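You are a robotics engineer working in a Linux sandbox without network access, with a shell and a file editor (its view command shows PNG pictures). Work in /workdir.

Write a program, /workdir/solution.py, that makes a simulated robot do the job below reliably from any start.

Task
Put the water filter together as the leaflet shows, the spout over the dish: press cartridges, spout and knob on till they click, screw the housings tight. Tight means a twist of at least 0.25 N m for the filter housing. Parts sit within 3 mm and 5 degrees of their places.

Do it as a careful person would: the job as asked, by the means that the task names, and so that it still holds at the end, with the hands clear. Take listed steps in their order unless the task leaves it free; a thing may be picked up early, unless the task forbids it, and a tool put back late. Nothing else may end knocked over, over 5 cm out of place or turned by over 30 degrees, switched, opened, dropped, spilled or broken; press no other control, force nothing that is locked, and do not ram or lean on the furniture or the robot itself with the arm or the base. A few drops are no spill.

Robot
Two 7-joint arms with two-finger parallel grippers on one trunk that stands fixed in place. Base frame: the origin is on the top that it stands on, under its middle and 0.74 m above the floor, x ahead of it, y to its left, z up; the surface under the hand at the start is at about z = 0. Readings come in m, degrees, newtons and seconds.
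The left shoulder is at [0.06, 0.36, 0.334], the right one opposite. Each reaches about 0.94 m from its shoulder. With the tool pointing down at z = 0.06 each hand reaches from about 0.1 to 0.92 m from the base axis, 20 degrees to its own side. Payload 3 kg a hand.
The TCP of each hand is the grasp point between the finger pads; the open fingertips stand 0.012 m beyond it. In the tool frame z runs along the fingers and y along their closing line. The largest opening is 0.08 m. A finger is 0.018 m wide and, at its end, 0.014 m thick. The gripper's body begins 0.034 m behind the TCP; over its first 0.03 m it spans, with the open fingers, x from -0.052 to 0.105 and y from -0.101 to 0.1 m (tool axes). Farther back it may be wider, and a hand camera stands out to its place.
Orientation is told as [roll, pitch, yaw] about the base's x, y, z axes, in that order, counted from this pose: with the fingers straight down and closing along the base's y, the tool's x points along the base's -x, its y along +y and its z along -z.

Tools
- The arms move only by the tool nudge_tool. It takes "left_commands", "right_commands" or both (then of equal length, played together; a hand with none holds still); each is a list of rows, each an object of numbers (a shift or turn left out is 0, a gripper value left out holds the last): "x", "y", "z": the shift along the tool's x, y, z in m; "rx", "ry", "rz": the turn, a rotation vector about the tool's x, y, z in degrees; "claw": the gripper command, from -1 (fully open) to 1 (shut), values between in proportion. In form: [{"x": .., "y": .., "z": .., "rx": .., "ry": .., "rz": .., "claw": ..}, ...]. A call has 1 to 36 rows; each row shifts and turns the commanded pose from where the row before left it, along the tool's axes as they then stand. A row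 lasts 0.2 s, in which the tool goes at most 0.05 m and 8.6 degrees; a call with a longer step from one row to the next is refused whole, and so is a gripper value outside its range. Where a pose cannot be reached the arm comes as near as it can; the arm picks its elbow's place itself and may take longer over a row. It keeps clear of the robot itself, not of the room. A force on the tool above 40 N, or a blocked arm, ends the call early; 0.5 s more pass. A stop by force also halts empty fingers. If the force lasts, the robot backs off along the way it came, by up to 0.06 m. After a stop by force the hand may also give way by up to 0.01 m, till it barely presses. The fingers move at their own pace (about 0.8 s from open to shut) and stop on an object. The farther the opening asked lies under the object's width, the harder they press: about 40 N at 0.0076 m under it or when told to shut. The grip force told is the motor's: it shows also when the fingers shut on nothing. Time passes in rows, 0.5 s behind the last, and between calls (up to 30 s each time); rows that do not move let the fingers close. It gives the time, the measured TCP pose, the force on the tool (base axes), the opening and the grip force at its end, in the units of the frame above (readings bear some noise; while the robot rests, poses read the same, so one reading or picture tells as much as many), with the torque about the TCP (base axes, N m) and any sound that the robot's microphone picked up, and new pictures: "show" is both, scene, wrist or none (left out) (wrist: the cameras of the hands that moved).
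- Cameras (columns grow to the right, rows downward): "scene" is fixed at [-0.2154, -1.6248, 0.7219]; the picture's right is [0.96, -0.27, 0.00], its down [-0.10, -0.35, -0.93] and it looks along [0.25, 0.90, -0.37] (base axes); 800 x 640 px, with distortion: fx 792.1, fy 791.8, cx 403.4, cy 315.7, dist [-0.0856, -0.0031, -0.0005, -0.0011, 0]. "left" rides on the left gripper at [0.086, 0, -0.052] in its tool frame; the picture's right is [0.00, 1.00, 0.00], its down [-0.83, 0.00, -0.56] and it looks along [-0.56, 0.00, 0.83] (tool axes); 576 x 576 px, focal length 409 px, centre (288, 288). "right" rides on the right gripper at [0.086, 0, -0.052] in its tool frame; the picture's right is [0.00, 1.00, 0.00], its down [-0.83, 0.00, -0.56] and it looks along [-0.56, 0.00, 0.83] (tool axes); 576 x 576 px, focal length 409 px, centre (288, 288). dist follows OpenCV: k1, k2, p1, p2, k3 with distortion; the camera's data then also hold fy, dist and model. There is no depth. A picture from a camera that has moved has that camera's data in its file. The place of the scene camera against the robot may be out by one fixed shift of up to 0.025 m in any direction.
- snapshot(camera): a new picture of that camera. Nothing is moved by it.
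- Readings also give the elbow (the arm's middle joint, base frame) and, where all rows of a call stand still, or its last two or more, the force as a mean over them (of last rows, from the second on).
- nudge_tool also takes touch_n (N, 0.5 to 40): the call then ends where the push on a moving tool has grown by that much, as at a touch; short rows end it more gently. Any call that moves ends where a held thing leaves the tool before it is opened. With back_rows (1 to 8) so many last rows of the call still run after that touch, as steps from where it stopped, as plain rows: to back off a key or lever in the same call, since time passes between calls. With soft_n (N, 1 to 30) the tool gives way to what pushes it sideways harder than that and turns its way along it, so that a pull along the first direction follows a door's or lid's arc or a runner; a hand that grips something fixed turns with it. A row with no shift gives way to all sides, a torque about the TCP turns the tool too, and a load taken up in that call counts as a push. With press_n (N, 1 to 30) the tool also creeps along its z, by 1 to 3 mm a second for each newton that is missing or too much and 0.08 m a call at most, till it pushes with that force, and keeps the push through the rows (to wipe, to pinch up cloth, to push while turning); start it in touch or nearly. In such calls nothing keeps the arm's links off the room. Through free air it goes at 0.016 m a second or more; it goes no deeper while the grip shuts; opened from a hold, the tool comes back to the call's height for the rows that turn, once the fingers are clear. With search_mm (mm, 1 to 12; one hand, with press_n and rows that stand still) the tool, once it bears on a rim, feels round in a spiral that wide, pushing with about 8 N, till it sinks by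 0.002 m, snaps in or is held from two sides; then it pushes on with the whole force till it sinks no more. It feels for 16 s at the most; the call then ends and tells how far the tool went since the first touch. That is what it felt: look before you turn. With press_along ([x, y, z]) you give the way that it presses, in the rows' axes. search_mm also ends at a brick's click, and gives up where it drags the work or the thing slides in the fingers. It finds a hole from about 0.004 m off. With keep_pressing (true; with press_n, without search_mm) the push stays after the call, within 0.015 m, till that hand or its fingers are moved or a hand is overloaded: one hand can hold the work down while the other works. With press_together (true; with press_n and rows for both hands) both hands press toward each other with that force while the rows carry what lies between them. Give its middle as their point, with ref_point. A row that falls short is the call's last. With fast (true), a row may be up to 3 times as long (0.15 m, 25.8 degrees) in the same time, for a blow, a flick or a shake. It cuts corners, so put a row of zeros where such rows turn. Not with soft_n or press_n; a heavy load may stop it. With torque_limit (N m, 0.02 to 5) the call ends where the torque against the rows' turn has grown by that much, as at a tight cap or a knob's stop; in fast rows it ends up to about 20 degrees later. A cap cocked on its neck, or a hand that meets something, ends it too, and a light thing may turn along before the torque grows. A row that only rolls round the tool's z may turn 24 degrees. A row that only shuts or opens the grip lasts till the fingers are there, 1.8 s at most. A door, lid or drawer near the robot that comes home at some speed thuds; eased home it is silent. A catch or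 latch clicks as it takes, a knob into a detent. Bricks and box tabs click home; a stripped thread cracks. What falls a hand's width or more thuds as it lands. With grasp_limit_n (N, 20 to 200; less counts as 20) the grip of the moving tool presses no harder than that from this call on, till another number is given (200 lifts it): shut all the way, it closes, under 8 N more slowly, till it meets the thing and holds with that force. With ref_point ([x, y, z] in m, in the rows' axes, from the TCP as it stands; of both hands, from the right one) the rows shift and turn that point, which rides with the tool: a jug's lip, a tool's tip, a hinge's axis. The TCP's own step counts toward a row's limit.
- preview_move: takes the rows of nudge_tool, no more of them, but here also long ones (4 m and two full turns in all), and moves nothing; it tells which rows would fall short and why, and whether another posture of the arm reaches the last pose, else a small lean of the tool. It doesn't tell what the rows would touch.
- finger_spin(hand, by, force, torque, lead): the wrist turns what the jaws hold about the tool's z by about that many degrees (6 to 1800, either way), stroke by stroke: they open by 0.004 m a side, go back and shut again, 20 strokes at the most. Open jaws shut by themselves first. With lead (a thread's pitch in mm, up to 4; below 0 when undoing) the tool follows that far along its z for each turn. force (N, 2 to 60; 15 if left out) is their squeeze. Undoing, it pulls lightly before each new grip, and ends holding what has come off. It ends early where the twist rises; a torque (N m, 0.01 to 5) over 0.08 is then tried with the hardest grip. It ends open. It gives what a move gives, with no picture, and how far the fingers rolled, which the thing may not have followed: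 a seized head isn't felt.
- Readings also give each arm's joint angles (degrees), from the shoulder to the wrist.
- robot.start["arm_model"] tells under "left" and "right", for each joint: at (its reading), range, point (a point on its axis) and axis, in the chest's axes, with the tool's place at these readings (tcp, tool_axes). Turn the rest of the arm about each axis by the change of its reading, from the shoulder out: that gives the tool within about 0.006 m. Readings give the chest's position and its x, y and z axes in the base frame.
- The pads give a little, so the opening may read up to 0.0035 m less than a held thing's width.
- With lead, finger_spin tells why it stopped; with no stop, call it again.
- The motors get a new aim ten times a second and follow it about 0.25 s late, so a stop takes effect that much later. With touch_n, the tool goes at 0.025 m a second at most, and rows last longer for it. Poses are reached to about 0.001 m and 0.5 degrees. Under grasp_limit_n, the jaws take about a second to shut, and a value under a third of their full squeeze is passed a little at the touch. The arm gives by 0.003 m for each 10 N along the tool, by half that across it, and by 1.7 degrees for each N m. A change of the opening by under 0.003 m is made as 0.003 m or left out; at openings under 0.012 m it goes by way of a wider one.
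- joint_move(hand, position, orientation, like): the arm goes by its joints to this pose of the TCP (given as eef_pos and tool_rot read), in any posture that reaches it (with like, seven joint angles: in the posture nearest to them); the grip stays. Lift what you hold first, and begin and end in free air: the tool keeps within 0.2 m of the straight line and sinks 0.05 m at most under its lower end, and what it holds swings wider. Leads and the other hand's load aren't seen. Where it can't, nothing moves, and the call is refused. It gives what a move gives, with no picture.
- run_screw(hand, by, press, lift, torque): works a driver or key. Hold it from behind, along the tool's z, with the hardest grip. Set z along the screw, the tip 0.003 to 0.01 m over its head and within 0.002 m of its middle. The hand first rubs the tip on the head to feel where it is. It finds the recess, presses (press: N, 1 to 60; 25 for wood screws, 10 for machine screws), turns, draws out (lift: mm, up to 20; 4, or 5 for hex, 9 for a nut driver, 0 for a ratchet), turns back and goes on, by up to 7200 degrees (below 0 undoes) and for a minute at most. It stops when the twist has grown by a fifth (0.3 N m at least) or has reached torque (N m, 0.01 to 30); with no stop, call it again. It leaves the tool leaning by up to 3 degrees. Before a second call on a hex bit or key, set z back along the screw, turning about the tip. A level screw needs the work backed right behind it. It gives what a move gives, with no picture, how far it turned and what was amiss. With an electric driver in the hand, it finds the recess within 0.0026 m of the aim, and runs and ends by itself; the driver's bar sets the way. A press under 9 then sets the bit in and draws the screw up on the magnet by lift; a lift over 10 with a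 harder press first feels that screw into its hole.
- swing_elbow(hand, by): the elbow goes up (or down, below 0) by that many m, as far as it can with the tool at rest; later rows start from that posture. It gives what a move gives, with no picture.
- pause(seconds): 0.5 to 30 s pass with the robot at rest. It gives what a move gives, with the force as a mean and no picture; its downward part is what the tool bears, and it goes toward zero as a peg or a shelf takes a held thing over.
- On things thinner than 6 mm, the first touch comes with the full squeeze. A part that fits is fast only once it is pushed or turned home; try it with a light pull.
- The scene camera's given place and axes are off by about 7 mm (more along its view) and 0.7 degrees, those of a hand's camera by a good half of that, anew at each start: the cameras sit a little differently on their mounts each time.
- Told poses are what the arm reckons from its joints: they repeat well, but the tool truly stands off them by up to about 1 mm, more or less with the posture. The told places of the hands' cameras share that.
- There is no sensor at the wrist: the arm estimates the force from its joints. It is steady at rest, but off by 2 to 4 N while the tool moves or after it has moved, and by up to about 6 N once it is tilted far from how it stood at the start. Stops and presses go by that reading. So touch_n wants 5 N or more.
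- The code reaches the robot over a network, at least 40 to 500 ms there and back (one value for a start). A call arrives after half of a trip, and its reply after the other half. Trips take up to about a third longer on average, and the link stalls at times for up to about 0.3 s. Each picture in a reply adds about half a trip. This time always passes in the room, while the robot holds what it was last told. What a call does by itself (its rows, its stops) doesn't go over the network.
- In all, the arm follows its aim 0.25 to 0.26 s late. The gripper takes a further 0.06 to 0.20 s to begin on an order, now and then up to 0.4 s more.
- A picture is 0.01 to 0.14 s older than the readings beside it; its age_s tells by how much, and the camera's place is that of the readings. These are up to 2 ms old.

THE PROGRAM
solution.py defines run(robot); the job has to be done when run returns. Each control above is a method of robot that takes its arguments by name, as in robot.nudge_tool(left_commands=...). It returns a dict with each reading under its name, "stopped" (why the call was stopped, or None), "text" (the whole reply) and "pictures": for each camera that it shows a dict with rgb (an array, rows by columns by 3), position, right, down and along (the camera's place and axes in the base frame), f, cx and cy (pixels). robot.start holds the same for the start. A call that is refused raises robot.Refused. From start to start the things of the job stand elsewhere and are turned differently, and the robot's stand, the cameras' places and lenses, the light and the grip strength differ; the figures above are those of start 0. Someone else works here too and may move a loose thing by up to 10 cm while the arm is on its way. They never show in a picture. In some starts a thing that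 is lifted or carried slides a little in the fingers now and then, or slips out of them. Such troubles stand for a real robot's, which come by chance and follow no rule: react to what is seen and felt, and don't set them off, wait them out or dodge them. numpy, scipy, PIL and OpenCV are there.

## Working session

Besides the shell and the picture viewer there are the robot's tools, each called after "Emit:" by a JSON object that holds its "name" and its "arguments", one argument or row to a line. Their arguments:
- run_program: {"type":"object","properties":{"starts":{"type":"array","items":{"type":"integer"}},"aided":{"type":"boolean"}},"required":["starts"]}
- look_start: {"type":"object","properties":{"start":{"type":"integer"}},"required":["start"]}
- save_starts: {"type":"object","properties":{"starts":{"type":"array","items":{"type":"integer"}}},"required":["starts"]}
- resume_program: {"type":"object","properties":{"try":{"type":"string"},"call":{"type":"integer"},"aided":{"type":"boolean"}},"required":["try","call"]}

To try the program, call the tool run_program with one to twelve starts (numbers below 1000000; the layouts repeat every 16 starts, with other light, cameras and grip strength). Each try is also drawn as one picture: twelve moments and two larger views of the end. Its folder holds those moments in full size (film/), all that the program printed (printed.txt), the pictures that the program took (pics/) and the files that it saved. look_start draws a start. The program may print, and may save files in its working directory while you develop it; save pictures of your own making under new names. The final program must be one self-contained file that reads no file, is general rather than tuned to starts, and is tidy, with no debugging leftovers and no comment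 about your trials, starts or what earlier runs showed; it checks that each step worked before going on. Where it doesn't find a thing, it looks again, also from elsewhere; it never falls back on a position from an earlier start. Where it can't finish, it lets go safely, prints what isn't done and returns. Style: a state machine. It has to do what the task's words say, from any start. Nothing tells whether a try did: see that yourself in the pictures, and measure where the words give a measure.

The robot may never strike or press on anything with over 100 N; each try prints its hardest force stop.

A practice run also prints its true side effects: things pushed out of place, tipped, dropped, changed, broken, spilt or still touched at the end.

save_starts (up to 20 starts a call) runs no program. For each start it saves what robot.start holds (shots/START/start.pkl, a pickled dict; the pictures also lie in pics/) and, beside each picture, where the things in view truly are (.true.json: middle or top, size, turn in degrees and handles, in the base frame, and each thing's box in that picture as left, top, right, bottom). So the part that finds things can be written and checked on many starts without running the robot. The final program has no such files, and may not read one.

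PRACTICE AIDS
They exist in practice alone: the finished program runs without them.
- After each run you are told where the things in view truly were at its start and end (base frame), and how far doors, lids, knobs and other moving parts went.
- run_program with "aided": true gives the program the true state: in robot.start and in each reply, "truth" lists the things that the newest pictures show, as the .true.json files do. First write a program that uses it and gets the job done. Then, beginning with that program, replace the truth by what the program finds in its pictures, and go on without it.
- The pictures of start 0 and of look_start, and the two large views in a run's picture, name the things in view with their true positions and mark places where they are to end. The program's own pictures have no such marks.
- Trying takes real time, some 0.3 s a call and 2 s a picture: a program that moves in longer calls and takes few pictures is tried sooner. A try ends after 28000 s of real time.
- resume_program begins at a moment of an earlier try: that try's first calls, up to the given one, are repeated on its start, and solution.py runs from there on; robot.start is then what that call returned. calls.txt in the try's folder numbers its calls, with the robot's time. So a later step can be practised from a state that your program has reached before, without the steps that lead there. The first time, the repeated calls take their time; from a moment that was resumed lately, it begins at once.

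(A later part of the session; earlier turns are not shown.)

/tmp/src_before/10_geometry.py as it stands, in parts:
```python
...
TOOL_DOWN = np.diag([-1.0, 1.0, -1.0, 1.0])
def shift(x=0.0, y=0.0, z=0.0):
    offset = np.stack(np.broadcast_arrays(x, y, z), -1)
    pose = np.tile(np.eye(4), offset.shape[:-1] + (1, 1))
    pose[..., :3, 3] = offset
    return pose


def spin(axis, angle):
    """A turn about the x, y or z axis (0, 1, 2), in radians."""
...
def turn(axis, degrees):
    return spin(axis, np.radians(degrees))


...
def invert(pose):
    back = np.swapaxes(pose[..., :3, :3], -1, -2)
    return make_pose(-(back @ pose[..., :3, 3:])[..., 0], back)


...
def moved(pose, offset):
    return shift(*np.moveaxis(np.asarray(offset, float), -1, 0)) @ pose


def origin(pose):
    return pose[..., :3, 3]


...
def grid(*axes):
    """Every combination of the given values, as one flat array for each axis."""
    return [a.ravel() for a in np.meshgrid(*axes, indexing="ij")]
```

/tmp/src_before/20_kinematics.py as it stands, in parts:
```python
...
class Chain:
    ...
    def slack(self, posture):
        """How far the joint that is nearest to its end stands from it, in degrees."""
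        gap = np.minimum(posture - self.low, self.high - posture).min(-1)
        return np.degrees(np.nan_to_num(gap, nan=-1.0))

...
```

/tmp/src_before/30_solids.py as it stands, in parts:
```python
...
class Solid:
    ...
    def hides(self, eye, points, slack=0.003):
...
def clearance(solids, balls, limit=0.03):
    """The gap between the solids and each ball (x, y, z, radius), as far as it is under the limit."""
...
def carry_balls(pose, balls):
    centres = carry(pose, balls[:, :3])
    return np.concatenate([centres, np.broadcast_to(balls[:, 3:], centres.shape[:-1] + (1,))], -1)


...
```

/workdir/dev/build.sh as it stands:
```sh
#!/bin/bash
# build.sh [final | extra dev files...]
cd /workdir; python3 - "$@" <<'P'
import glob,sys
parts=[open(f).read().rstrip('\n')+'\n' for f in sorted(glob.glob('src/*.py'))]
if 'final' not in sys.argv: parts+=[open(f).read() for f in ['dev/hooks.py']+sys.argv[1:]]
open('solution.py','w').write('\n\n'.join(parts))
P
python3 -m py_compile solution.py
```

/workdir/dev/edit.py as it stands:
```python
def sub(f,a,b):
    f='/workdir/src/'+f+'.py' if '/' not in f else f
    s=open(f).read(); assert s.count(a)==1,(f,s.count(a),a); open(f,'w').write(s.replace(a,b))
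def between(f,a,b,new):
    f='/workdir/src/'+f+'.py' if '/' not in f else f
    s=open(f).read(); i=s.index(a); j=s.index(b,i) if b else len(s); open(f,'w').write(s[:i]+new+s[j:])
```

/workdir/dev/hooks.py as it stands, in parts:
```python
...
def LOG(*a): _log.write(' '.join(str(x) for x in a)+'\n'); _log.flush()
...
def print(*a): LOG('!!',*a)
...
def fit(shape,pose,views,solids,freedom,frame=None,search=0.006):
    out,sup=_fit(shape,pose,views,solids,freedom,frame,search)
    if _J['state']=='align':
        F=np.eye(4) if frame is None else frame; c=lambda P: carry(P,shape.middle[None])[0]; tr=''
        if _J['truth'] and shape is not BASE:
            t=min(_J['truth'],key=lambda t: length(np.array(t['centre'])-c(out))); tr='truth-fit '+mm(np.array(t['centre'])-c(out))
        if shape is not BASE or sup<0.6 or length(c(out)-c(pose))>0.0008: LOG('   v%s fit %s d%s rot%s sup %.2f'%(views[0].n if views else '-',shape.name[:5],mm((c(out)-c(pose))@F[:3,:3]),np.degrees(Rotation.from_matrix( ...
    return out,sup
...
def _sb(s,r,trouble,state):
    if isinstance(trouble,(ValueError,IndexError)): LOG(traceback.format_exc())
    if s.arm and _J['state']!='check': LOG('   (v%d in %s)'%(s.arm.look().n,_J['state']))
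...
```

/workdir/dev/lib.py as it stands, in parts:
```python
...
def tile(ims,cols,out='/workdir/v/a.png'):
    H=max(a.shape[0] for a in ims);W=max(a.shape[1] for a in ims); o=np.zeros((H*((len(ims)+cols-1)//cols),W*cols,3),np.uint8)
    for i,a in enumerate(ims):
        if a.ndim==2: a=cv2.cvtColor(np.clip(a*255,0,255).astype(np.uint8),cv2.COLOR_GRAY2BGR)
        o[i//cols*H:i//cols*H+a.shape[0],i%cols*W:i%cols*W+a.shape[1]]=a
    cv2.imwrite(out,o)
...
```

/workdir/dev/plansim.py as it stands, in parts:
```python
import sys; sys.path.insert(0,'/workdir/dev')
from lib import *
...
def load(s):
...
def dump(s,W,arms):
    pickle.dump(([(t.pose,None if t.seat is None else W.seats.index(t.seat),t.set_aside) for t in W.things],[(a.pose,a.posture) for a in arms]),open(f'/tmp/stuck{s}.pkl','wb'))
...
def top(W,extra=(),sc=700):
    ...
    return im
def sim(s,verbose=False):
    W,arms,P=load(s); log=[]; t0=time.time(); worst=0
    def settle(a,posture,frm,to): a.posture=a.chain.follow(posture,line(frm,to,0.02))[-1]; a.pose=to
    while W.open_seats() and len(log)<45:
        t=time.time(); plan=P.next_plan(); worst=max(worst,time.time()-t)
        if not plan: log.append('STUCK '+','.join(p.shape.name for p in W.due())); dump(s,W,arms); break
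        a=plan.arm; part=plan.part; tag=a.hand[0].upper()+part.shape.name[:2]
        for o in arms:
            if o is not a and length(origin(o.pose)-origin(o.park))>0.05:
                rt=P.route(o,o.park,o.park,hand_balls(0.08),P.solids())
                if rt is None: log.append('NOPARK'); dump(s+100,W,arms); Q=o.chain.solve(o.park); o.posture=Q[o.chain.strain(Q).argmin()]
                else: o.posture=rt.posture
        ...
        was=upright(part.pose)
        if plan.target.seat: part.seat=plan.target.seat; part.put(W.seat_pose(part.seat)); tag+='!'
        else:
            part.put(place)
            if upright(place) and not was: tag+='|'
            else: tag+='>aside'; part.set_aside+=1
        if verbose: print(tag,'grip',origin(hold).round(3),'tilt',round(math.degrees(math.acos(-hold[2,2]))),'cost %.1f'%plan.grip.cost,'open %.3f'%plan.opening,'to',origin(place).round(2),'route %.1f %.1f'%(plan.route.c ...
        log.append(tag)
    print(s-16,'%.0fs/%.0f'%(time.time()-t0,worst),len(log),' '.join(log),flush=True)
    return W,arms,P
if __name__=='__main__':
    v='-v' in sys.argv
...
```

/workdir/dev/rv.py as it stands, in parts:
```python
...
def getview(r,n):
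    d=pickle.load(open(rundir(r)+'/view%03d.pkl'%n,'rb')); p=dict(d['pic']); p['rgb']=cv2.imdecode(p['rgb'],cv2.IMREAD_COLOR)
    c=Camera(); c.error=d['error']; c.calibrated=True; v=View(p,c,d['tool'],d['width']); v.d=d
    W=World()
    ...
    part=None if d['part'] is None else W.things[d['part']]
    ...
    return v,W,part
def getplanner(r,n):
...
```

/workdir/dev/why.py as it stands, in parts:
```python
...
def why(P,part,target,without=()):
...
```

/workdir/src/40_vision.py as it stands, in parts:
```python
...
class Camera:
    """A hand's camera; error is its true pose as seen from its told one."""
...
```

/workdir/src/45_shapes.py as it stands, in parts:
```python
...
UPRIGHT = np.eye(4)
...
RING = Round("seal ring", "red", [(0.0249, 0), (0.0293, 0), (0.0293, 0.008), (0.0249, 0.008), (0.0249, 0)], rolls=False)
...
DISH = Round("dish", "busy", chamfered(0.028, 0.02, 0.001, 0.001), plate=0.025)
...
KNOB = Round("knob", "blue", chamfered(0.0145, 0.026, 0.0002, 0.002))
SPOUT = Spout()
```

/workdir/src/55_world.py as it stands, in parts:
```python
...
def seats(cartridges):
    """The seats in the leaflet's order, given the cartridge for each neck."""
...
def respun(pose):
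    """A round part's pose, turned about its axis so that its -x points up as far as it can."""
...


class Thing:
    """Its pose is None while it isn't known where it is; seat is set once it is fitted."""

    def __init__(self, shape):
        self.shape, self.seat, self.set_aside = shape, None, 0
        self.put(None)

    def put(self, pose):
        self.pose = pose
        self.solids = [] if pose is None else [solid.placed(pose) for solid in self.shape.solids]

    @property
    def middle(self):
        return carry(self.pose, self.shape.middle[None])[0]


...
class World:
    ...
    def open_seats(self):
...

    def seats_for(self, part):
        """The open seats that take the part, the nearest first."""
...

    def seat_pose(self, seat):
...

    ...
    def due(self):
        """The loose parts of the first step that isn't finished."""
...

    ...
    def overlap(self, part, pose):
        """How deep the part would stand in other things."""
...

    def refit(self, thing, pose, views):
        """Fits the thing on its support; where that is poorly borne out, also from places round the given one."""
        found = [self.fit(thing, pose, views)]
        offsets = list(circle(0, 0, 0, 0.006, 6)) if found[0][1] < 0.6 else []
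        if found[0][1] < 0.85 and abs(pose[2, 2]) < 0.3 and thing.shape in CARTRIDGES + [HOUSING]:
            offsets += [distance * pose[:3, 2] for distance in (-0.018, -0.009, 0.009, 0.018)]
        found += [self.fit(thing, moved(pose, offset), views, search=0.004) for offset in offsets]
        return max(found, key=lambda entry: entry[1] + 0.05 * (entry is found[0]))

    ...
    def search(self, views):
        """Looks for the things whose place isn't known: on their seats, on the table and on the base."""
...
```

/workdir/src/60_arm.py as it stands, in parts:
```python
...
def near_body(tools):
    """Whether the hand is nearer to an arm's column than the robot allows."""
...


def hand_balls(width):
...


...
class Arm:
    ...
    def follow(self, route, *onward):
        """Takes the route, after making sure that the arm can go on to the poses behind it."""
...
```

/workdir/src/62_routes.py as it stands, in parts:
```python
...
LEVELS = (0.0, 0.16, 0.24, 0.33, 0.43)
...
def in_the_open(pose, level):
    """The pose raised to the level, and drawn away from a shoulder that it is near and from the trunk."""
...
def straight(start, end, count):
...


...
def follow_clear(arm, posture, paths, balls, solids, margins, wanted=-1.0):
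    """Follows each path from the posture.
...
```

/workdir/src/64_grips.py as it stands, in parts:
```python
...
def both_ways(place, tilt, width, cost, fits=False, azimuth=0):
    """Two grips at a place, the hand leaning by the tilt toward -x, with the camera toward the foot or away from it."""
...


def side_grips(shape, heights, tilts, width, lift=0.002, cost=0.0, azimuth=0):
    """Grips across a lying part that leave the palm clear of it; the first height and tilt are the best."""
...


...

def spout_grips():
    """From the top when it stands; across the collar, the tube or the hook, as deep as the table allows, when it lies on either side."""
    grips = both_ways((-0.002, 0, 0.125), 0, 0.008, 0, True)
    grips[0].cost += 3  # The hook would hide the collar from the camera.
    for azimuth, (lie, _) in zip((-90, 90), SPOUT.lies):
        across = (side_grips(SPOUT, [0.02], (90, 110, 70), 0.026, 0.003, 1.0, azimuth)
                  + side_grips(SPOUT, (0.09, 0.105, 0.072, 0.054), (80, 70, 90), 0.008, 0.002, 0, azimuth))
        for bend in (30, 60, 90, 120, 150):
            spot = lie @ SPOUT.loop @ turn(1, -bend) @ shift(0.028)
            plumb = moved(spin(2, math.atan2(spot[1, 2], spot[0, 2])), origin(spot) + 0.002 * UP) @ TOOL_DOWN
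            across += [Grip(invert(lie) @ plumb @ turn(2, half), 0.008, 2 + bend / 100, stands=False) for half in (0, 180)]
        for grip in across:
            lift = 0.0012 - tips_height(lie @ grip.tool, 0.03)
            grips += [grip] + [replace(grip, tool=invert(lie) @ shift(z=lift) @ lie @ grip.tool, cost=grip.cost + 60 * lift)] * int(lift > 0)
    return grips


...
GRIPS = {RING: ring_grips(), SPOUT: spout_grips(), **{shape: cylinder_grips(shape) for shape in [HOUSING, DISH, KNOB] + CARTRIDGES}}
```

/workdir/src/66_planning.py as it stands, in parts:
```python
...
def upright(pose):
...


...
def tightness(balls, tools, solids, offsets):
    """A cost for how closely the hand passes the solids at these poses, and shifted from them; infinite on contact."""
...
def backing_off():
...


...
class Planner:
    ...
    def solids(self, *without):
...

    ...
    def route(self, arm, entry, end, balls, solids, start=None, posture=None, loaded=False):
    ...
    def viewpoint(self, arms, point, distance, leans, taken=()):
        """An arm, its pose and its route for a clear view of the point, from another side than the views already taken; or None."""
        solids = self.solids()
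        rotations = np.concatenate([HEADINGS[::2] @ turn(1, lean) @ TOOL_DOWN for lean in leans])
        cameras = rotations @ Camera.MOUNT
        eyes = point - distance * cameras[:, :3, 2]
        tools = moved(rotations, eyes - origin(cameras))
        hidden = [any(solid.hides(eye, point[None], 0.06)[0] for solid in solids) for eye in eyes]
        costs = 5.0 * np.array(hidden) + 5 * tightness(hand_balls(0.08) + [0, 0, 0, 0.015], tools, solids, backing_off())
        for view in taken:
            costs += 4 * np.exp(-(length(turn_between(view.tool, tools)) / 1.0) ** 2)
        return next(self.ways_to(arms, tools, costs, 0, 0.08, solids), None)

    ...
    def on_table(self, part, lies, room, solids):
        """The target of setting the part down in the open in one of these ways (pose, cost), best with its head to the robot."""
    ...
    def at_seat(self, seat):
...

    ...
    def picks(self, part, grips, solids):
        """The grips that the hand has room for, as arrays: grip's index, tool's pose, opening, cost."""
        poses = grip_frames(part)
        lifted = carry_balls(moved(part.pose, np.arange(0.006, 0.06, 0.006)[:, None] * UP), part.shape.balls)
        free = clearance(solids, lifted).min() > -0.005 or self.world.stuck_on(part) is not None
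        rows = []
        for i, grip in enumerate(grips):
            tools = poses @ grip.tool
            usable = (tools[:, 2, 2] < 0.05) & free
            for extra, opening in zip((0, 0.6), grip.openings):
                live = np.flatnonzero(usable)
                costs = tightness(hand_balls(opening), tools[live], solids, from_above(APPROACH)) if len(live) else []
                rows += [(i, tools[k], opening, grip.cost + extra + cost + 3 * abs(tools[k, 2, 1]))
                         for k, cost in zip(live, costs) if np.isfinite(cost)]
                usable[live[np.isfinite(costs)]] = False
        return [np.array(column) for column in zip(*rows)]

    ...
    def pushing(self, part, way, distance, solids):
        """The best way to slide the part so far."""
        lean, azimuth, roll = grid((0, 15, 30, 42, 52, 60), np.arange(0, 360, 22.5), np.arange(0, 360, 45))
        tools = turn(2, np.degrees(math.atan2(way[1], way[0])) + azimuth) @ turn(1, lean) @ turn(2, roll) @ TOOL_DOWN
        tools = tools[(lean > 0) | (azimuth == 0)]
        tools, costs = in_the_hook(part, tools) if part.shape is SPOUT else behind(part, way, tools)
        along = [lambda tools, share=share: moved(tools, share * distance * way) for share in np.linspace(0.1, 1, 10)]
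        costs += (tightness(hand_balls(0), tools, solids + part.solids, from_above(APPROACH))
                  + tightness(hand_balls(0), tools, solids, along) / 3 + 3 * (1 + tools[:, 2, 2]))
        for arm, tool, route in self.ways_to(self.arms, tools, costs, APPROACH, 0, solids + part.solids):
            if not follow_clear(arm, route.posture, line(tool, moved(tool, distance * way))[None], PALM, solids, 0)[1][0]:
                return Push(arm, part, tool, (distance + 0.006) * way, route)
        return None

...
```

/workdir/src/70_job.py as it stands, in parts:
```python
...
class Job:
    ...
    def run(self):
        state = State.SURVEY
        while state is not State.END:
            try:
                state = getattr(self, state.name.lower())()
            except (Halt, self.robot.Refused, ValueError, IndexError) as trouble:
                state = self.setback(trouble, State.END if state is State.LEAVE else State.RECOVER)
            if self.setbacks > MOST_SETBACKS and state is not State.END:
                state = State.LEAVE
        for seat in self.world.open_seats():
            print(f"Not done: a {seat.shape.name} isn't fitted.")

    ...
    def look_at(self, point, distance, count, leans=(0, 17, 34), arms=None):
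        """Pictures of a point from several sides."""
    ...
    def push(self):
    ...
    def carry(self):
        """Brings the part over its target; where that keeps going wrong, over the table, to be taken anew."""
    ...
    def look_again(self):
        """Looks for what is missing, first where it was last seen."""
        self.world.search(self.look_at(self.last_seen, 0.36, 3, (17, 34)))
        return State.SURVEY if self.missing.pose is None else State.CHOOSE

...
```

```bash
cd /workdir; sed -n 60,215p src/45_shapes.py | cut -c1-175
```

```text
        return self.lines


class Round(Shape):
    """A turned shape.

    Its profile runs in (radius, z) from the inside of its foot outward, up and inward.
    Seams are circles that show on its flank; plate is the radius of one on its top.
    """

    def __init__(self, name, cue, profile, rolls=True, seams=(), plate=None):
        self.profile, self.seams, self.plate = np.array(profile, float), seams, plate
        self.radius, self.height = self.profile.max(0).tolist()
        self.flipped = shift(z=self.height) @ turn(0, 180)
        self.lying = shift(z=self.radius) @ turn(1, 90) @ shift(z=-self.height / 2)
        super().__init__(name, cue, [post(0, 0, 0, self.height, self.radius)],
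                         [(UPRIGHT, [0])] + [(self.lying, range(0, 180, 10))] * rolls)
        size = min(self.radius, self.height / 2)
        spread = circle(0, 0, 0, self.radius - size, 1 if size == self.radius else 24)
        levels = np.linspace(size, self.height - size, 1 + math.ceil((self.height - 2 * size) / size * 1.5))
        self.balls = np.array([(x, y, z, size) for x, y, _ in spread for z in levels])

    def leaning(self, degrees):
        """The pose in which it leans by that much on one of its rims."""
        pose = turn(1, degrees)
        return moved(pose, -carry(pose, self.solids[0].corners)[:, 2].min() * UP)

    def probes(self, lie):
        floor = lie[2, 3] - (self.radius if lie[2, 2] < 0.5 else 0)
        if lie[2, 2] < 0.5:
            inside = [trace(rectangle(0, 0, self.radius, self.height / 2 - 0.004, self.radius * share), 0.008)
                      for share in (0.2, 0.75)]
            outside = [trace(rectangle(0, 0, self.radius, self.height / 2 + 0.009, self.radius + 0.007), 0.008)]
        elif self.profile[0, 0] > 0:
            inside = [trace(circle(0, 0, self.height, self.radius - 0.0025), 0.006)]
            outside = [trace(circle(0, 0, self.height, self.radius + step), 0.01) for step in (-0.013, 0.008)]
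        else:
            inside = [trace(circle(0, 0, z, self.radius * share), 0.008)
                      for z, share in ((self.height, 0.3), (self.height, 0.75), (self.height / 2, 0.6))]
            outside = [trace(circle(0, 0, self.height, self.radius + 0.008), 0.008)]
        return joined(inside)[0] + floor * UP, joined(outside)[0] + floor * UP

    @cached_property
    def outward(self):
        return circle(0, 0, 0, 1, max(24, round(1600 * self.radius)))

    def outline(self, eye):
        """The rims and flanks that part the faces turned to the eye from the others."""
        out, lines = self.outward, []
        radii, heights = self.profile.T
        facing = ((out @ eye - radii[:-1, None]) * np.diff(heights)[:, None]
                  - ((eye[2] - heights[:-1]) * np.diff(radii))[:, None]) > 0
        for i in range(int(radii[0] == 0), len(facing)):
            if not (self.plate and eye[2] > self.height and heights[i] == self.height):
                way = facing[i - 1].astype(int) - facing[i]
                lines.append(((out * radii[i] + UP * heights[i])[way != 0], (np.cross(UP, out) * way[:, None])[way != 0]))
            if heights[i + 1] - heights[i] > 0.004 and np.hypot(*eye[:2]) > radii[i] * 1.05:
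                for side in (1, -1):
                    angle = math.atan2(eye[1], eye[0]) + side * math.acos(radii[i] / np.hypot(*eye[:2]))
                    ends = [(radii[i] * math.cos(angle), radii[i] * math.sin(angle), z) for z in heights[i:i + 2]]
                    lines.append(trace(ends[::-side], 0.003, closed=False))
        return joined(lines)

    def creases(self, eye):
        out = self.outward
        front = out[out @ eye > self.radius]
        lines = [(front * radius + UP * z, np.cross(UP, front)) for radius, z in self.seams
                 if 0.003 < z < self.height - 0.003 or (eye[2] - z) * (z - self.height / 2) > 0]
        if self.plate and eye[2] > self.height:
            lines += [(out * self.plate + UP * self.height, np.cross(UP, out))] * 2
        return lines


class Grille(Round):
    """The dish with its slots, which run along x."""

    def __init__(self, dish):
        super().__init__(dish.name, dish.cue, dish.profile, plate=dish.plate)
        end = circle(0, 0, self.height, 0.00125, 12)[np.arange(-3, 4)]
        self.slots = [np.vstack([end + (half, 0, 0), (end + (half, 0, 0)) * [-1, -1, 1]]) + (0, 0.0058 * row, 0)
                      for row, half in enumerate((0.0101, 0.0153, 0.0179, 0.0187, 0.0179, 0.0153, 0.0101), -3)]
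        self.marks = [trace(slot, 0.003) for slot in self.slots]

    def creases(self, eye):
        return super().creases(eye) + self.marks


class Spout(Shape):
    """A collar and a bent tube; the hook points along -x."""

    def __init__(self):
        self.radius, self.height, self.gauge, self.loop = 0.013, 0.15, 0.004, shift(-0.028, 0, 0.118)
        bend = np.radians(np.arange(0, 181, 30))
        arc = np.stack([0.028 * (np.cos(bend) - 1), 0 * bend, 0.118 + 0.028 * np.sin(bend)], -1)
        self.spine = np.vstack([[0, 0, 0.04], arc, [-0.056, 0, 0.108]])
        self.collar = Round("collar", "busy", chamfered(self.radius, 0.04, 0.0005, 0.0015))
        fine = np.radians(np.arange(0, 181, 5))
        self.tube = trace(np.vstack([self.spine[0], np.stack(
            [0.028 * (np.cos(fine) - 1), 0 * fine, 0.118 + 0.028 * np.sin(fine)], -1), self.spine[-1]]), 0.003, False)
        lying = [shift(-0.075, 0, 0.013) @ turn(1, 93.6) @ turn(2, side) for side in (90, -90)]
        super().__init__("spout", "busy", self.collar.solids + [rod(a, b, 0.0045) for a, b in zip(self.spine, self.spine[1:])],
                         [(lie, range(0, 360, 5)) for lie in lying] + [(UPRIGHT, range(0, 360, 15))])
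        self.shiny, self.tolerance = True, 0.001
        self.balls = np.vstack([self.collar.balls, np.insert(self.tube[0][::3], 3, self.gauge, 1)])

    def probes(self, lie):
        points, along = (column[::3] for column in self.tube)
        across = np.cross(along, [0, 1, 0]) if lie[2, 2] < 0.5 else np.array([0, 1, 0])
        collar = np.array([(x, 0, z) for x in (-0.007, 0.007) for z in (0.005, 0.015, 0.025, 0.035)])
        outside = [points + 0.013 * across, points - 0.013 * across, collar * [3.2, 1, 1]]
        return carry(lie, np.vstack([points, collar])), carry(lie, np.vstack(outside))

    def outline(self, eye):
        points, along = self.tube
        across = unit(np.cross(along, eye - points)) * self.gauge
        clear = np.abs((unit(eye - points) * along).sum(1)) < 0.93
        points, along = joined([self.collar.outline(eye)] + [((points + side * across)[clear], -side * along[clear]) for side in (1, -1)])
        shown = ~np.any([solid.hides(eye, points, 0.02) for solid in self.solids], 0)
        return points[shown], along[shown]


def on_leaflet(*spots):
    """Points of the leaflet's slanted face, given across it and up it."""
    return [(up * 0.5, across, up * 0.866) for across, up in spots]


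BASE = Fixture(
    "base", "white",
    [box((-0.058, 0.058), (-0.185, 0.185), (0, DECK)), box((-0.013, 0.013), (-0.208, 0.208), (0, 0.007)),
     post(*SPOUT_POST, DECK, 0.0503, 0.006), post(*KNOB_POST, DECK, 0.044, 0.005)]
    + [post(*neck, DECK, NECK_TOP, 0.0235) for neck in NECKS],
    range(-60, 61, 2),
    [trace(rectangle(0, 0, DECK, 0.058, 0.185), 0.008), trace(circle(*RECESS, DECK, 0.0293, 72), 0.006)]
    + [trace(rectangle(*label, DECK, 0.0097, 0.025), 0.006) for label in LABELS]
    + [trace(circle(*neck, NECK_TOP, 0.020, 72), 0.005) for neck in NECKS],
    [trace(rectangle(0, 0, DECK, 0.05, 0.177), 0.03)], [trace(rectangle(0, 0, DECK, 0.07, 0.2), 0.03)])
RULES = ([trace(on_leaflet((-0.202, up), (0.202, up)), 0.012, False) for up in (0.001, 0.010, 0.097, 0.185)]
         + [trace(on_leaflet((y, 0.010), (y, 0.185)), 0.012, False) for y in (-0.21, -0.202, -0.0675, 0.0675, 0.202, 0.21)])
LEAFLET = Fixture(
    "leaflet", "busy", [Solid([(x, y, z) for y in (-0.21, 0.21) for x, z in ((0, 0), (0.153, 0.265), (0.193, 0))])],
    range(-45, 46, 1), RULES, RULES + [trace(on_leaflet((-0.19, 0.045), (0.19, 0.045)), 0.012, False)],
    [trace([(-0.014, -0.21, 0), (-0.014, 0.21, 0)], 0.012, False)]
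    + [trace(on_leaflet((y, 0), (y, 0.15)), 0.012, False) for y in (-0.225, 0.225)])
REST = Fixture(
    "spout rest", "wood", [box((-0.045, 0.045), (-0.035, 0.035), (0, 0.008)), box((-0.025, 0.025), (-0.006, 0.006), (0, 0.028))],
    range(0, 180, 6), [trace(rectangle(0, 0, 0.008, 0.045, 0.035), 0.005)],
    [trace(rectangle(0, 0, 0.008, 0.04, 0.03), 0.01)], [trace(rectangle(0, 0, 0.008, 0.051, 0.041), 0.01)])

RING = Round("seal ring", "red", [(0.0249, 0), (0.0293, 0), (0.0293, 0.008), (0.0249, 0.008), (0.0249, 0)], rolls=False)
CARTRIDGES = [Round(f"{colour} cartridge", colour, chamfered(0.0171, 0.085, 0.0008, 0.0006), seams=[(0.0167, 0.0004), (0.0167, 0.0847)])
              for colour in ("white", "black", "green")]
HOUSING = Round("housing", "blue", chamfered(0.0282, 0.098, 0.0001, 0.0022), seams=[(0.028, 0.016), (0.028, 0.09)])
DISH = Round("dish", "busy", chamfered(0.028, 0.02, 0.001, 0.001), plate=0.025)
GRILLE = Grille(DISH)
KNOB = Round("knob", "blue", chamfered(0.0145, 0.026, 0.0002, 0.002))
SPOUT = Spout()
```

```bash
cd /workdir; python3 - <<'P'
import sys; sys.path.insert(0,'dev')
from edit import *
sub('55_world','''class Thing:
''','''def laid_flat(shape, pose):
    """The nearest pose in which a part rests on the bare table."""
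    lies = [lie for lie, _ in shape.lies]
    if shape is not SPOUT:
        pose, lies = respun(pose), lies + [shape.flipped]
    lie = max(lies, key=lambda lie: lie[2, :3] @ pose[2, :3])
    change = pose @ invert(lie)
    flat = spin(2, math.atan2(change[1, 0] - change[0, 1], change[0, 0] + change[1, 1])) @ lie
    return moved(flat, (carry(pose, shape.middle[None]) - carry(flat, shape.middle[None]))[0] * [1, 1, 0])


class Thing:
''')
sub('55_world','''        """Fits the thing on its support; where that is poorly borne out, also from places round the given one."""
        found = [self.fit(thing, pose, views)]
''','''        """Fits the thing on its support, or on the bare table; where that is poorly borne out, also from places round about."""
        found = [self.fit(thing, pose, views)]
        if thing in self.parts:
            flat = laid_flat(thing.shape, pose)
            if abs(flat[2, 3] - pose[2, 3]) + abs(flat[2, 2] - pose[2, 2]) > 0.001 and self.overlap(thing, flat) < 0.004:
                found.append(self.fit(thing, flat, views))
''')
between('66_planning','''        solids = self.solids()
        rotations =''','''        for view in taken:''','''        solids = self.solids()
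        heading, lean, back = grid(np.arange(0, 360, 30), (0, 17, 34, 51, 68), (1, 1.35))
        rotations = turn(2, heading) @ turn(1, lean) @ TOOL_DOWN
        cameras = rotations @ Camera.MOUNT
        eyes = point - (back * distance)[:, None] * cameras[:, :3, 2]
        tools = moved(rotations, eyes - origin(cameras))
        hidden = [any(solid.hides(eye, point[None], 0.06)[0] for solid in solids) for eye in eyes]
        costs = 8.0 * np.array(hidden) + 4 * ~np.isin(lean, leans) + 4 * (back > 1)
        costs += 5 * tightness(hand_balls(0.08) + [0, 0, 0, 0.015], tools, solids, backing_off())
''')
sub('70_job','''        self.world.search(self.look_at(self.last_seen, 0.36, 3, (17, 34)))
''','''        views = self.look_at(self.last_seen, 0.36, 3, (17, 34))
        if views:
            self.world.search(views)
''')
sub('70_job','except (Halt, self.robot.Refused, ValueError, IndexError) as trouble:','except Exception as trouble:')
sub('dev/hooks.py','if isinstance(trouble,(ValueError,IndexError)): LOG(traceback.format_exc())',"if not isinstance(trouble,(str,Halt,s.robot.Refused)): LOG(traceback.format_exc()); builtins.print('ERROR',repr(trouble))")
P
cat dev/edit.py; sed -n '/def viewpoint/,/return next/p' src/66_planning.py
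```

```text
def sub(f,a,b):
    f='/workdir/src/'+f+'.py' if '/' not in f else f
    s=open(f).read(); assert s.count(a)==1,(f,s.count(a),a); open(f,'w').write(s.replace(a,b))
def between(f,a,b,new):
    f='/workdir/src/'+f+'.py' if '/' not in f else f
    s=open(f).read(); i=s.index(a); j=s.index(b,i) if b else len(s); open(f,'w').write(s[:i]+new+s[j:])
    def viewpoint(self, arms, point, distance, leans, taken=()):
        """An arm, its pose and its route for a clear view of the point, from another side than the views already taken; or None."""
        solids = self.solids()
        heading, lean, back = grid(np.arange(0, 360, 30), (0, 17, 34, 51, 68), (1, 1.35))
        rotations = turn(2, heading) @ turn(1, lean) @ TOOL_DOWN
        cameras = rotations @ Camera.MOUNT
        eyes = point - (back * distance)[:, None] * cameras[:, :3, 2]
        tools = moved(rotations, eyes - origin(cameras))
        hidden = [any(solid.hides(eye, point[None], 0.06)[0] for solid in solids) for eye in eyes]
        costs = 8.0 * np.array(hidden) + 4 * ~np.isin(lean, leans) + 4 * (back > 1)
        costs += 5 * tightness(hand_balls(0.08) + [0, 0, 0, 0.015], tools, solids, backing_off())
        for view in taken:
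            costs += 4 * np.exp(-(length(turn_between(view.tool, tools)) / 1.0) ** 2)
        return next(self.ways_to(arms, tools, costs, 0, 0.08, solids), None)
```

```bash
cd /workdir; python3 - <<'P'
import sys; sys.path.insert(0,'dev')
from edit import *
f='/workdir/dev/plansim.py'
sub(f,'''def sim(s,verbose=False):
    W,arms,P=load(s); log=[]''','''def sim(s,verbose=False,given=None,until=None):
    W,arms,P=given or load(s); log=[]''')
sub(f,"while W.open_seats() and len(log)<45:","while W.open_seats() and len(log)<(12 if until else 45) and not (until and until.seat):")
sub(f,"    print(s-16,'%.0fs/%.0f'","    if until: return log\n    print(s-16,'%.0fs/%.0f'")
P
cat > dev/stress.py <<'P'
# stress.py first last [shape prefix] : single loose part at a random place; results -> /tmp/stress/<seed>.pkl
import sys,os; sys.path.insert(0,'/workdir/dev')
from plansim import *
os.makedirs('/tmp/stress',exist_ok=True)
def case(seed):
    rng=np.random.default_rng(seed); s=16+rng.integers(16); W,arms,P=load(s)
    k=[1,4,7,9,10,11,10,4,7,10][seed%10]; seat=W.seats[k]
    for p in W.parts: p.put(None)
    for st in W.seats[:k]:
        p=[p for p in W.parts if p.shape is st.shape and p.seat is None][0]; p.seat=st; p.put(W.seat_pose(st))
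    part=[p for p in W.parts if p.shape is seat.shape and p.seat is None][0]; sh=part.shape
    while True:
        lies=[l for l,_ in sh.lies]; u=rng.random()
        if sh is SPOUT: lie=lies[0] if u<0.45 else lies[1] if u<0.9 else lies[2]
        elif sh is RING: lie=lies[0]
        elif sh in(DISH,KNOB): lie=lies[0] if u<0.7 else sh.flipped if u<0.85 else lies[1] if sh is KNOB else lies[0]
        else: lie=lies[1] if u<0.9 else lies[0] if u<0.95 else sh.flipped
        pose=turn(2,rng.uniform(0,360))@lie
        pose=moved(pose,(np.array([rng.uniform(0.04,0.62),W.base.middle[1]+rng.uniform(-0.48,0.48),0])-carry(pose,sh.middle[None])[0])*[1,1,0])
        if clearance(W.solids(part),carry_balls(pose,sh.balls)).min()>0.001: break
    part.put(pose); return s,W,arms,P,part
if __name__=='__main__':
    seeds=eval(sys.argv[1])
    for seed in seeds:
        s,W,arms,P,part=case(seed); pose=part.pose; t=time.time(); log=sim(s,given=(W,arms,P),until=part)
        pickle.dump((seed,s,part.shape.name,pose,log,part.seat is not None,time.time()-t),open(f'/tmp/stress/{seed}.pkl','wb'))
P
cat > dev/sres.py <<'P'
import sys; sys.path.insert(0,'/workdir/dev')
from stress import *
import collections
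R=sorted((pickle.load(open(f,'rb')) for f in glob.glob('/tmp/stress/*.pkl')),key=lambda r:r[0]); n=collections.Counter(); bad=collections.Counter()
W,_,_=load(16+9); 
for p in W.parts: p.put(None)
im=top(W); sc=700
for seed,s,name,pose,log,ok,t in R:
    n[name[-9:]]+=1; bad[name[-9:]]+=not ok
    if not ok:
        _,W2,_,_,part=case(seed); off=(W.base.middle-W2.base.middle)*(part.middle[0]>0.3)
        for so in part.solids:
            Q=so.corners+off; cv2.polylines(im,[cv2.convexHull(np.round(np.stack([(0.65-Q[:,1])*sc,(0.8-Q[:,0])*sc],-1)).astype(np.int32))],True,(0,0,255),1,cv2.LINE_AA)
        q=part.middle+off; cv2.putText(im,str(seed),(int((0.65-q[1])*sc),int((0.8-q[0])*sc)),0,0.45,(255,0,0),1)
print({k:f'{bad[k]}/{n[k]}' for k in n},'slowest %.0f'%max(r[-1] for r in R)); print([r[0] for r in R if not r[5]]); tile([im],1)
P
cat > dev/st.sh <<'P'
cd /workdir; (OMP_NUM_THREADS=1 python3 dev/stress.py "list($1)[0::2]" & OMP_NUM_THREADS=1 python3 dev/stress.py "list($1)[1::2]"; wait); python3 dev/sres.py
P
dev/build.sh; time bash dev/st.sh "sorted(range(300),key=lambda s:s*37%301)"
```

```text
{'seal ring': '0/30', 'cartridge': '3/60', 'housing': '0/60', 'dish': '1/30', 'spout': '11/90', 'knob': '4/30'} slowest 9
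[5, 19, 29, 47, 116, 123, 131, 149, 154, 157, 159, 164, 179, 204, 215, 216, 264, 275, 285]
real	2m21.429s
user	4m39.715s
sys	0m0.898s
```

View /workdir/v/a.png

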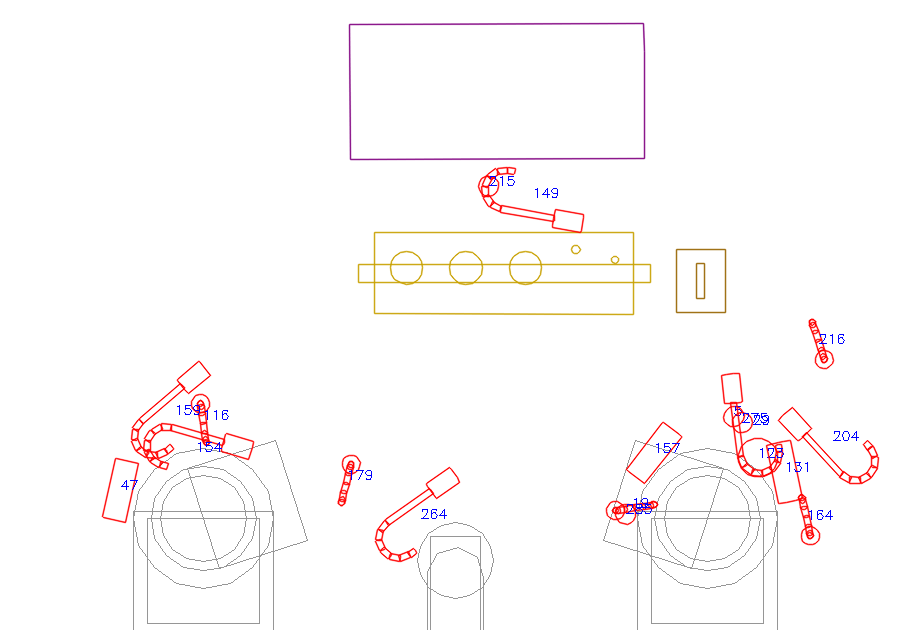

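```bash
cd /workdir; cat > dev/slog.py <<'P'
import pickle,glob,sys
R=sorted((pickle.load(open(f,'rb')) for f in glob.glob('/tmp/stress/*.pkl')),key=lambda r:r[0])
for r in R:
    if not r[5]: print(r[0],'L%d'%(r[1]-16),r[2],r[3][:3,3].round(2),r[3][:3,2].round(1),' '.join(r[4]))
P
python3 dev/slog.py
```

```text
5 L10 knob [ 0.21 -0.4   0.03] [-0.  0. -1.] STUCK knob
19 L9 spout [ 0.07 -0.23  0.  ] [0. 0. 1.] STUCK spout
29 L14 spout [ 0.27 -0.39  0.01] [-1.  -0.1 -0.1] STUCK spout
47 L1 black cartridge [0.14 0.47 0.02] [-1.   0.2  0. ] STUCK black cartridge
116 L3 spout [0.22 0.36 0.  ] [0. 0. 1.] STUCK spout
123 L0 dish [ 0.15 -0.43  0.  ] [0. 0. 1.] STUCK dish
131 L7 black cartridge [ 0.17 -0.46  0.02] [-1.  -0.2  0. ] STUCK black cartridge
149 L4 spout [ 0.43 -0.13  0.01] [ 0.2  1.  -0.1] STUCK spout
154 L4 spout [0.16 0.29 0.01] [ 0.3  1.  -0.1] STUCK spout
157 L0 black cartridge [ 0.19 -0.31  0.02] [-0.8  0.6  0. ] STUCK black cartridge
159 L14 spout [0.27 0.36 0.01] [-0.6  0.8 -0.1] STUCK spout
164 L8 spout [ 0.04 -0.51  0.  ] [0. 0. 1.] STUCK spout
179 L15 spout [0.14 0.15 0.  ] [0. 0. 1.] STUCK spout
204 L11 spout [ 0.21 -0.47  0.01] [-0.7 -0.7 -0.1] Rsp>push71 Rsp>push71 STUCK spout
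215 L13 knob [0.53 0.15 0.  ] [0. 0. 1.] STUCK knob
216 L15 spout [ 0.29 -0.53  0.  ] [0. 0. 1.] STUCK spout
264 L1 spout [0.12 0.   0.01] [-0.6  0.8 -0.1] STUCK spout
275 L3 knob [ 0.2  -0.41  0.03] [ 0.  0. -1.] STUCK knob
285 L11 knob [ 0.07 -0.24  0.  ] [0. 0. 1.] STUCK knob
```

```bash
cd /workdir; cat > /tmp/d.py <<'P'
import sys; sys.path.insert(0,'/workdir/dev')
from stress import *
import why
for seed in (216,179,264,149,215,159,29):
    s,W,arms,P,part=case(seed); print(seed,part.middle.round(2),'leaflet x',W.leaflet.pose[0,3].round(3),'base',W.base.middle.round(2))
    T=P.at_seat(W.seats_for(part)[0]) if upright(part.pose) else P.on_table(part,[(UPRIGHT,0)],0.065,P.solids(part))
    why.why(P,part,T)
    if upright(part.pose): why.why(P,part,P.on_table(part,[(UPRIGHT,0)],0.12,P.solids(part)))
P
python3 /tmp/d.py | cut -c1-250
```

```text
216 [ 0.31 -0.52  0.08] leaflet x 0.56 base [ 0.41 -0.07  0.03]
   left 2 
   right 2 
   left 26 
   right 26 
179 [0.11 0.16 0.08] leaflet x 0.56 base [ 0.41 -0.07  0.03]
  no picks
  no picks
264 [0.06 0.05 0.01] leaflet x 0.573 base [0.41 0.03 0.03]
  no picks
149 [ 0.47 -0.06  0.01] leaflet x 0.526 base [ 0.36 -0.02  0.03]
  no picks
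215 [0.53 0.15 0.01] leaflet x 0.573 base [0.41 0.13 0.03]
  no picks
  no picks
159 [0.21 0.4  0.01] leaflet x 0.491 base [ 0.41 -0.07  0.03]
   left 6 
   right 6 20/110 f2.1 pinf  | 20/110 f2.1 pinf 
29 [ 0.19 -0.43  0.01] leaflet x 0.491 base [ 0.41 -0.07  0.03]
   left 5 
   right 5 
```

```bash
cd /workdir; python3 - <<'P'
import sys; sys.path.insert(0,'dev')
from edit import *
between('64_grips','def spout_grips():','        for bend in','''def spout_grips():
    """From the top when it stands; across the collar, the tube or the hook, as deep as the table allows, when it lies on either side."""
    grips = both_ways((-0.002, 0, 0.125), 0, 0.008, 0, True)
    grips[0].cost += 3  # The hook would hide the collar from the camera.
    grips += side_grips(SPOUT, (0.122, 0.1), (-20, 20, -40, -60), 0.008, 0, 2.0)
    for azimuth, (lie, _) in zip((-90, 90), SPOUT.lies):
        across = (side_grips(SPOUT, [0.02], (90, 100, 80, 110, 70, 122, 135), 0.026, 0.003, 1.0, azimuth)
                  + side_grips(SPOUT, (0.09, 0.105, 0.072, 0.054), (80, 70, 90), 0.008, 0.002, 0, azimuth))
        for roll in (-10, 10):
            across += side_grips(SPOUT, [0.02], (90, 105, 120), 0.026, 0.003, 2.0, azimuth + roll)
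''')
sub('66_planning','''        rows = []
        for i, grip in enumerate(grips):''','''        solids, rows = solids + part.solids * (part.shape is SPOUT), []
        for i, grip in enumerate(grips):''')
sub('66_planning','np.arange(0, 360, 22.5), np.arange(0, 360, 45))','np.arange(0, 360, 22.5), np.arange(0, 360, 22.5))')
P
dev/build.sh; cat > /tmp/d.py <<'P'
import sys; sys.path.insert(0,'/workdir/dev')
from rv import *
import why, plansim
print(len(GRIPS[SPOUT]))
v,W,part,arms,P=getplanner('030_start36',156)
sp=W.parts[-1]; why.why(P,sp,P.on_table(sp,[(UPRIGHT,0)],0.065,P.solids(sp))); print(P.push(sp) is not None, plansim.sim(20,given=(W,arms,P),until=sp))
for r,n in (('030_start14',28),('030_start41',45)):
    v,W,part,arms,P=getplanner(r,n); a=arms[1]; pt=part.middle*[1,1,0]; part.put(None)
    print(r,'vp',P.viewpoint(arms,pt,0.36,(17,34)) is not None)
v,W,part=getview('030_start14',27); p,s=W.refit(part,part.pose,[v]); print(origin(p),s)
P
python3 /tmp/d.py; bash dev/st.sh "[s for s in range(300) if s%10 in(4,6,9)]"; python3 dev/slog.py | grep spout
```

```text
244
   left 10 20/105 f5.7 pinf  | 20/105 f4.8 pinf 
   right 10 20/105 f9.0 pinf  | 20/105 f9.3 pinf 
True ['Lsp^>push71', 'Lsp>push71', 'Lsp|', 'Rsp^!']
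030_start14 vp True
030_start41 vp True
[0.1856 0.2757 0.    ] 0.9705882
{'seal ring': '0/30', 'cartridge': '3/60', 'housing': '0/60', 'dish': '1/30', 'spout': '6/90', 'knob': '4/30'} slowest 18
[5, 19, 47, 123, 131, 149, 154, 157, 164, 204, 215, 216, 275, 285]
19 L9 spout [ 0.07 -0.23  0.  ] [0. 0. 1.] STUCK spout
149 L4 spout [ 0.43 -0.13  0.01] [ 0.2  1.  -0.1] STUCK spout
154 L4 spout [0.16 0.29 0.01] [ 0.3  1.  -0.1] STUCK spout
164 L8 spout [ 0.04 -0.51  0.  ] [0. 0. 1.] STUCK spout
204 L11 spout [ 0.21 -0.47  0.01] [-0.7 -0.7 -0.1] Rsp>push71 Rsp>push71 STUCK spout
216 L15 spout [ 0.29 -0.53  0.  ] [0. 0. 1.] STUCK spout
```

```bash
cd /workdir; cat > dev/jit.py <<'P'
# jit.py "seeds" : whole layouts with perception-size jitter
import sys; sys.path.insert(0,'/workdir/dev')
from plansim import *
def case(seed):
    rng=np.random.default_rng(seed); s=16+seed%16; W,arms,P=load(s)
    for t in W.things[1:]:
        c=t.middle*[1,1,0]; t.put(shift(*(c+np.r_[rng.normal(0,0.0015,2),0]))@turn(2,rng.normal(0,1.2 if t in W.parts else 0.4))@shift(*-c)@t.pose)
        if t.shape in [RING,KNOB,DISH] and upright(t.pose): t.put(t.pose@turn(2,rng.uniform(0,360)))
    return s,W,arms,P
if __name__=='__main__':
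    for seed in eval(sys.argv[1]):
        s,W,arms,P=case(seed); print(seed,end=' '); sim(s,given=(W,arms,P))
        if W.open_seats(): dump(1000+seed,W,arms)
P
cat > dev/jt.sh <<'P'
cd /workdir; (OMP_NUM_THREADS=1 python3 dev/jit.py "list($1)[0::2]" > /tmp/j1.txt 2>&1 & OMP_NUM_THREADS=1 python3 dev/jit.py "list($1)[1::2]" > /tmp/j2.txt 2>&1; wait)
cat /tmp/j1.txt /tmp/j2.txt | awk '/STUCK|NO|Error/ || $4>27 {printf "%s L%s %s %s ", $1,$2,$3,$4; for(i=5;i<NF;i++) if ($i ~ /push|STUCK|NO|sp>/) printf "%s ",$i; print $NF}'; cat /tmp/j1.txt /tmp/j2.txt | wc -l
P
time bash dev/jt.sh "range(96)"
```

```text
Still running in the background as job /tmp/bash_jobs.1000/b57cd82a268d (pid 8193).
```

```bash
cat /tmp/bash_jobs.1000/b57cd82a268d/stdout
```

```text
24 L8 36s/18 24 Lwh>push131 NOPARK Lho>push51 Rkn!
26 L10 29s/8 26 Rwh^>push51 NOPARK Lkn!
40 L8 21s/4 24 Lwh>push271 NOPARK Rkn!
62 L14 20s/3 23 NOPARK Rkn!
82 L2 21s/3 24 Lbl>push191 Lgr>push211 NOPARK Rkn!
31 L15 16s/3 17 Rsp>aside STUCK housing
96
```

```bash
cd /workdir; cat > /tmp/d.py <<'P'
import sys; sys.path.insert(0,'/workdir/dev')
from plansim import *
import why
def st(s,key):
    W,arms,P=load(s); T,A=pickle.load(open(f'/tmp/stuck{key}.pkl','rb'))
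    for t,(p,k,n) in zip(W.things,T): t.put(p); t.seat=None if k is None else W.seats[k]; t.set_aside=n
    for a,(p,q) in zip(arms,A): a.pose,a.posture=p,q
    return W,arms,P
W,arms,P=st(31,1031)
for part in W.due():
    print(part.middle.round(3),part.pose[:3,2].round(2),part.set_aside); why.why(P,part,P.on_table(part,[(UPRIGHT,0)],0.065,P.solids(part)))
tile([top(W)],1)
for L in (8,10,14,2):
    W,arms,P=st(16+L,116+L)
    for a in arms:
        if not a.parked and P.route(a,a.park,a.park,hand_balls(0.08),P.solids()) is None:
            sol=P.solids(); lv=in_the_open(a.pose,LEVELS[-1]); Q=a.chain.follow(a.posture,straight(a.pose,lv,10))
            print(L,a.hand,origin(a.pose).round(2),a.pose[:3,2].round(1),np.degrees(a.posture).round(),'slack',a.chain.slack(Q).round(),'q4',np.degrees(Q[:,3].max()).round(),'blocked',follow_clear(a,a.posture,straight(a.pose,lv,10)[None],hand_balls(0.08),sol,-0.002)[1],'near',near_body(straight(a.pose,lv,10)).sum())
P
python3 /tmp/d.py | cut -c1-300
```

```text
[0.056 0.2   0.028] [-0.74 -0.67 -0.  ] 0
   left 23 82/48 f2.7 p1.6 noR | 82/75 f6.7 pinf  | 82/75 f7.0 p3.4 noR | 90/40 f3.8 p1.6 noR
   right 23 82/75 f1.9 pinf  | 82/75 f2.8 p3.5 noR | 82/90 f1.7 pinf  | 82/90 f2.1 p5.7 noR | 68/75 f1.9 pinf  | 68/75 f2.7 p3.5 noR
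8 right [0.18 0.   0.07] [ 0.2 -0.8 -0.5] [  71.   35.   11. -118.  -25.   92.   -6.] slack [55. 54. 53. 54. 55. 56. 58. 60. 56. 52.] q4 -107.0 blocked [inf] near 0
10 right [ 0.22 -0.02  0.12] [ 0.2 -0.9 -0.3] [  76.   32.    3. -117.  -25.   81. -192.] slack [16. 14. 13. 11. 10.  8.  6.  4.  2. -0.] q4 -106.0 blocked [inf] near 0
14 left [0.22 0.   0.06] [ 0.2  0.9 -0.3] [  79.  -48. -158. -108.   14.   84.   22.] slack [ 7.  8.  9. 10. 11. 11. 12. 12. 12. 12.] q4 -103.0 blocked [inf] near 0
2 left [0.21 0.04 0.07] [-0.1 -0.2 -1. ] [ -12.   14.  -44. -169.    9.  188.   42.] slack [ 5.  5.  5.  6.  8. 11. 14. 18. 20. 18.] q4 -146.0 blocked [inf] near 0
```

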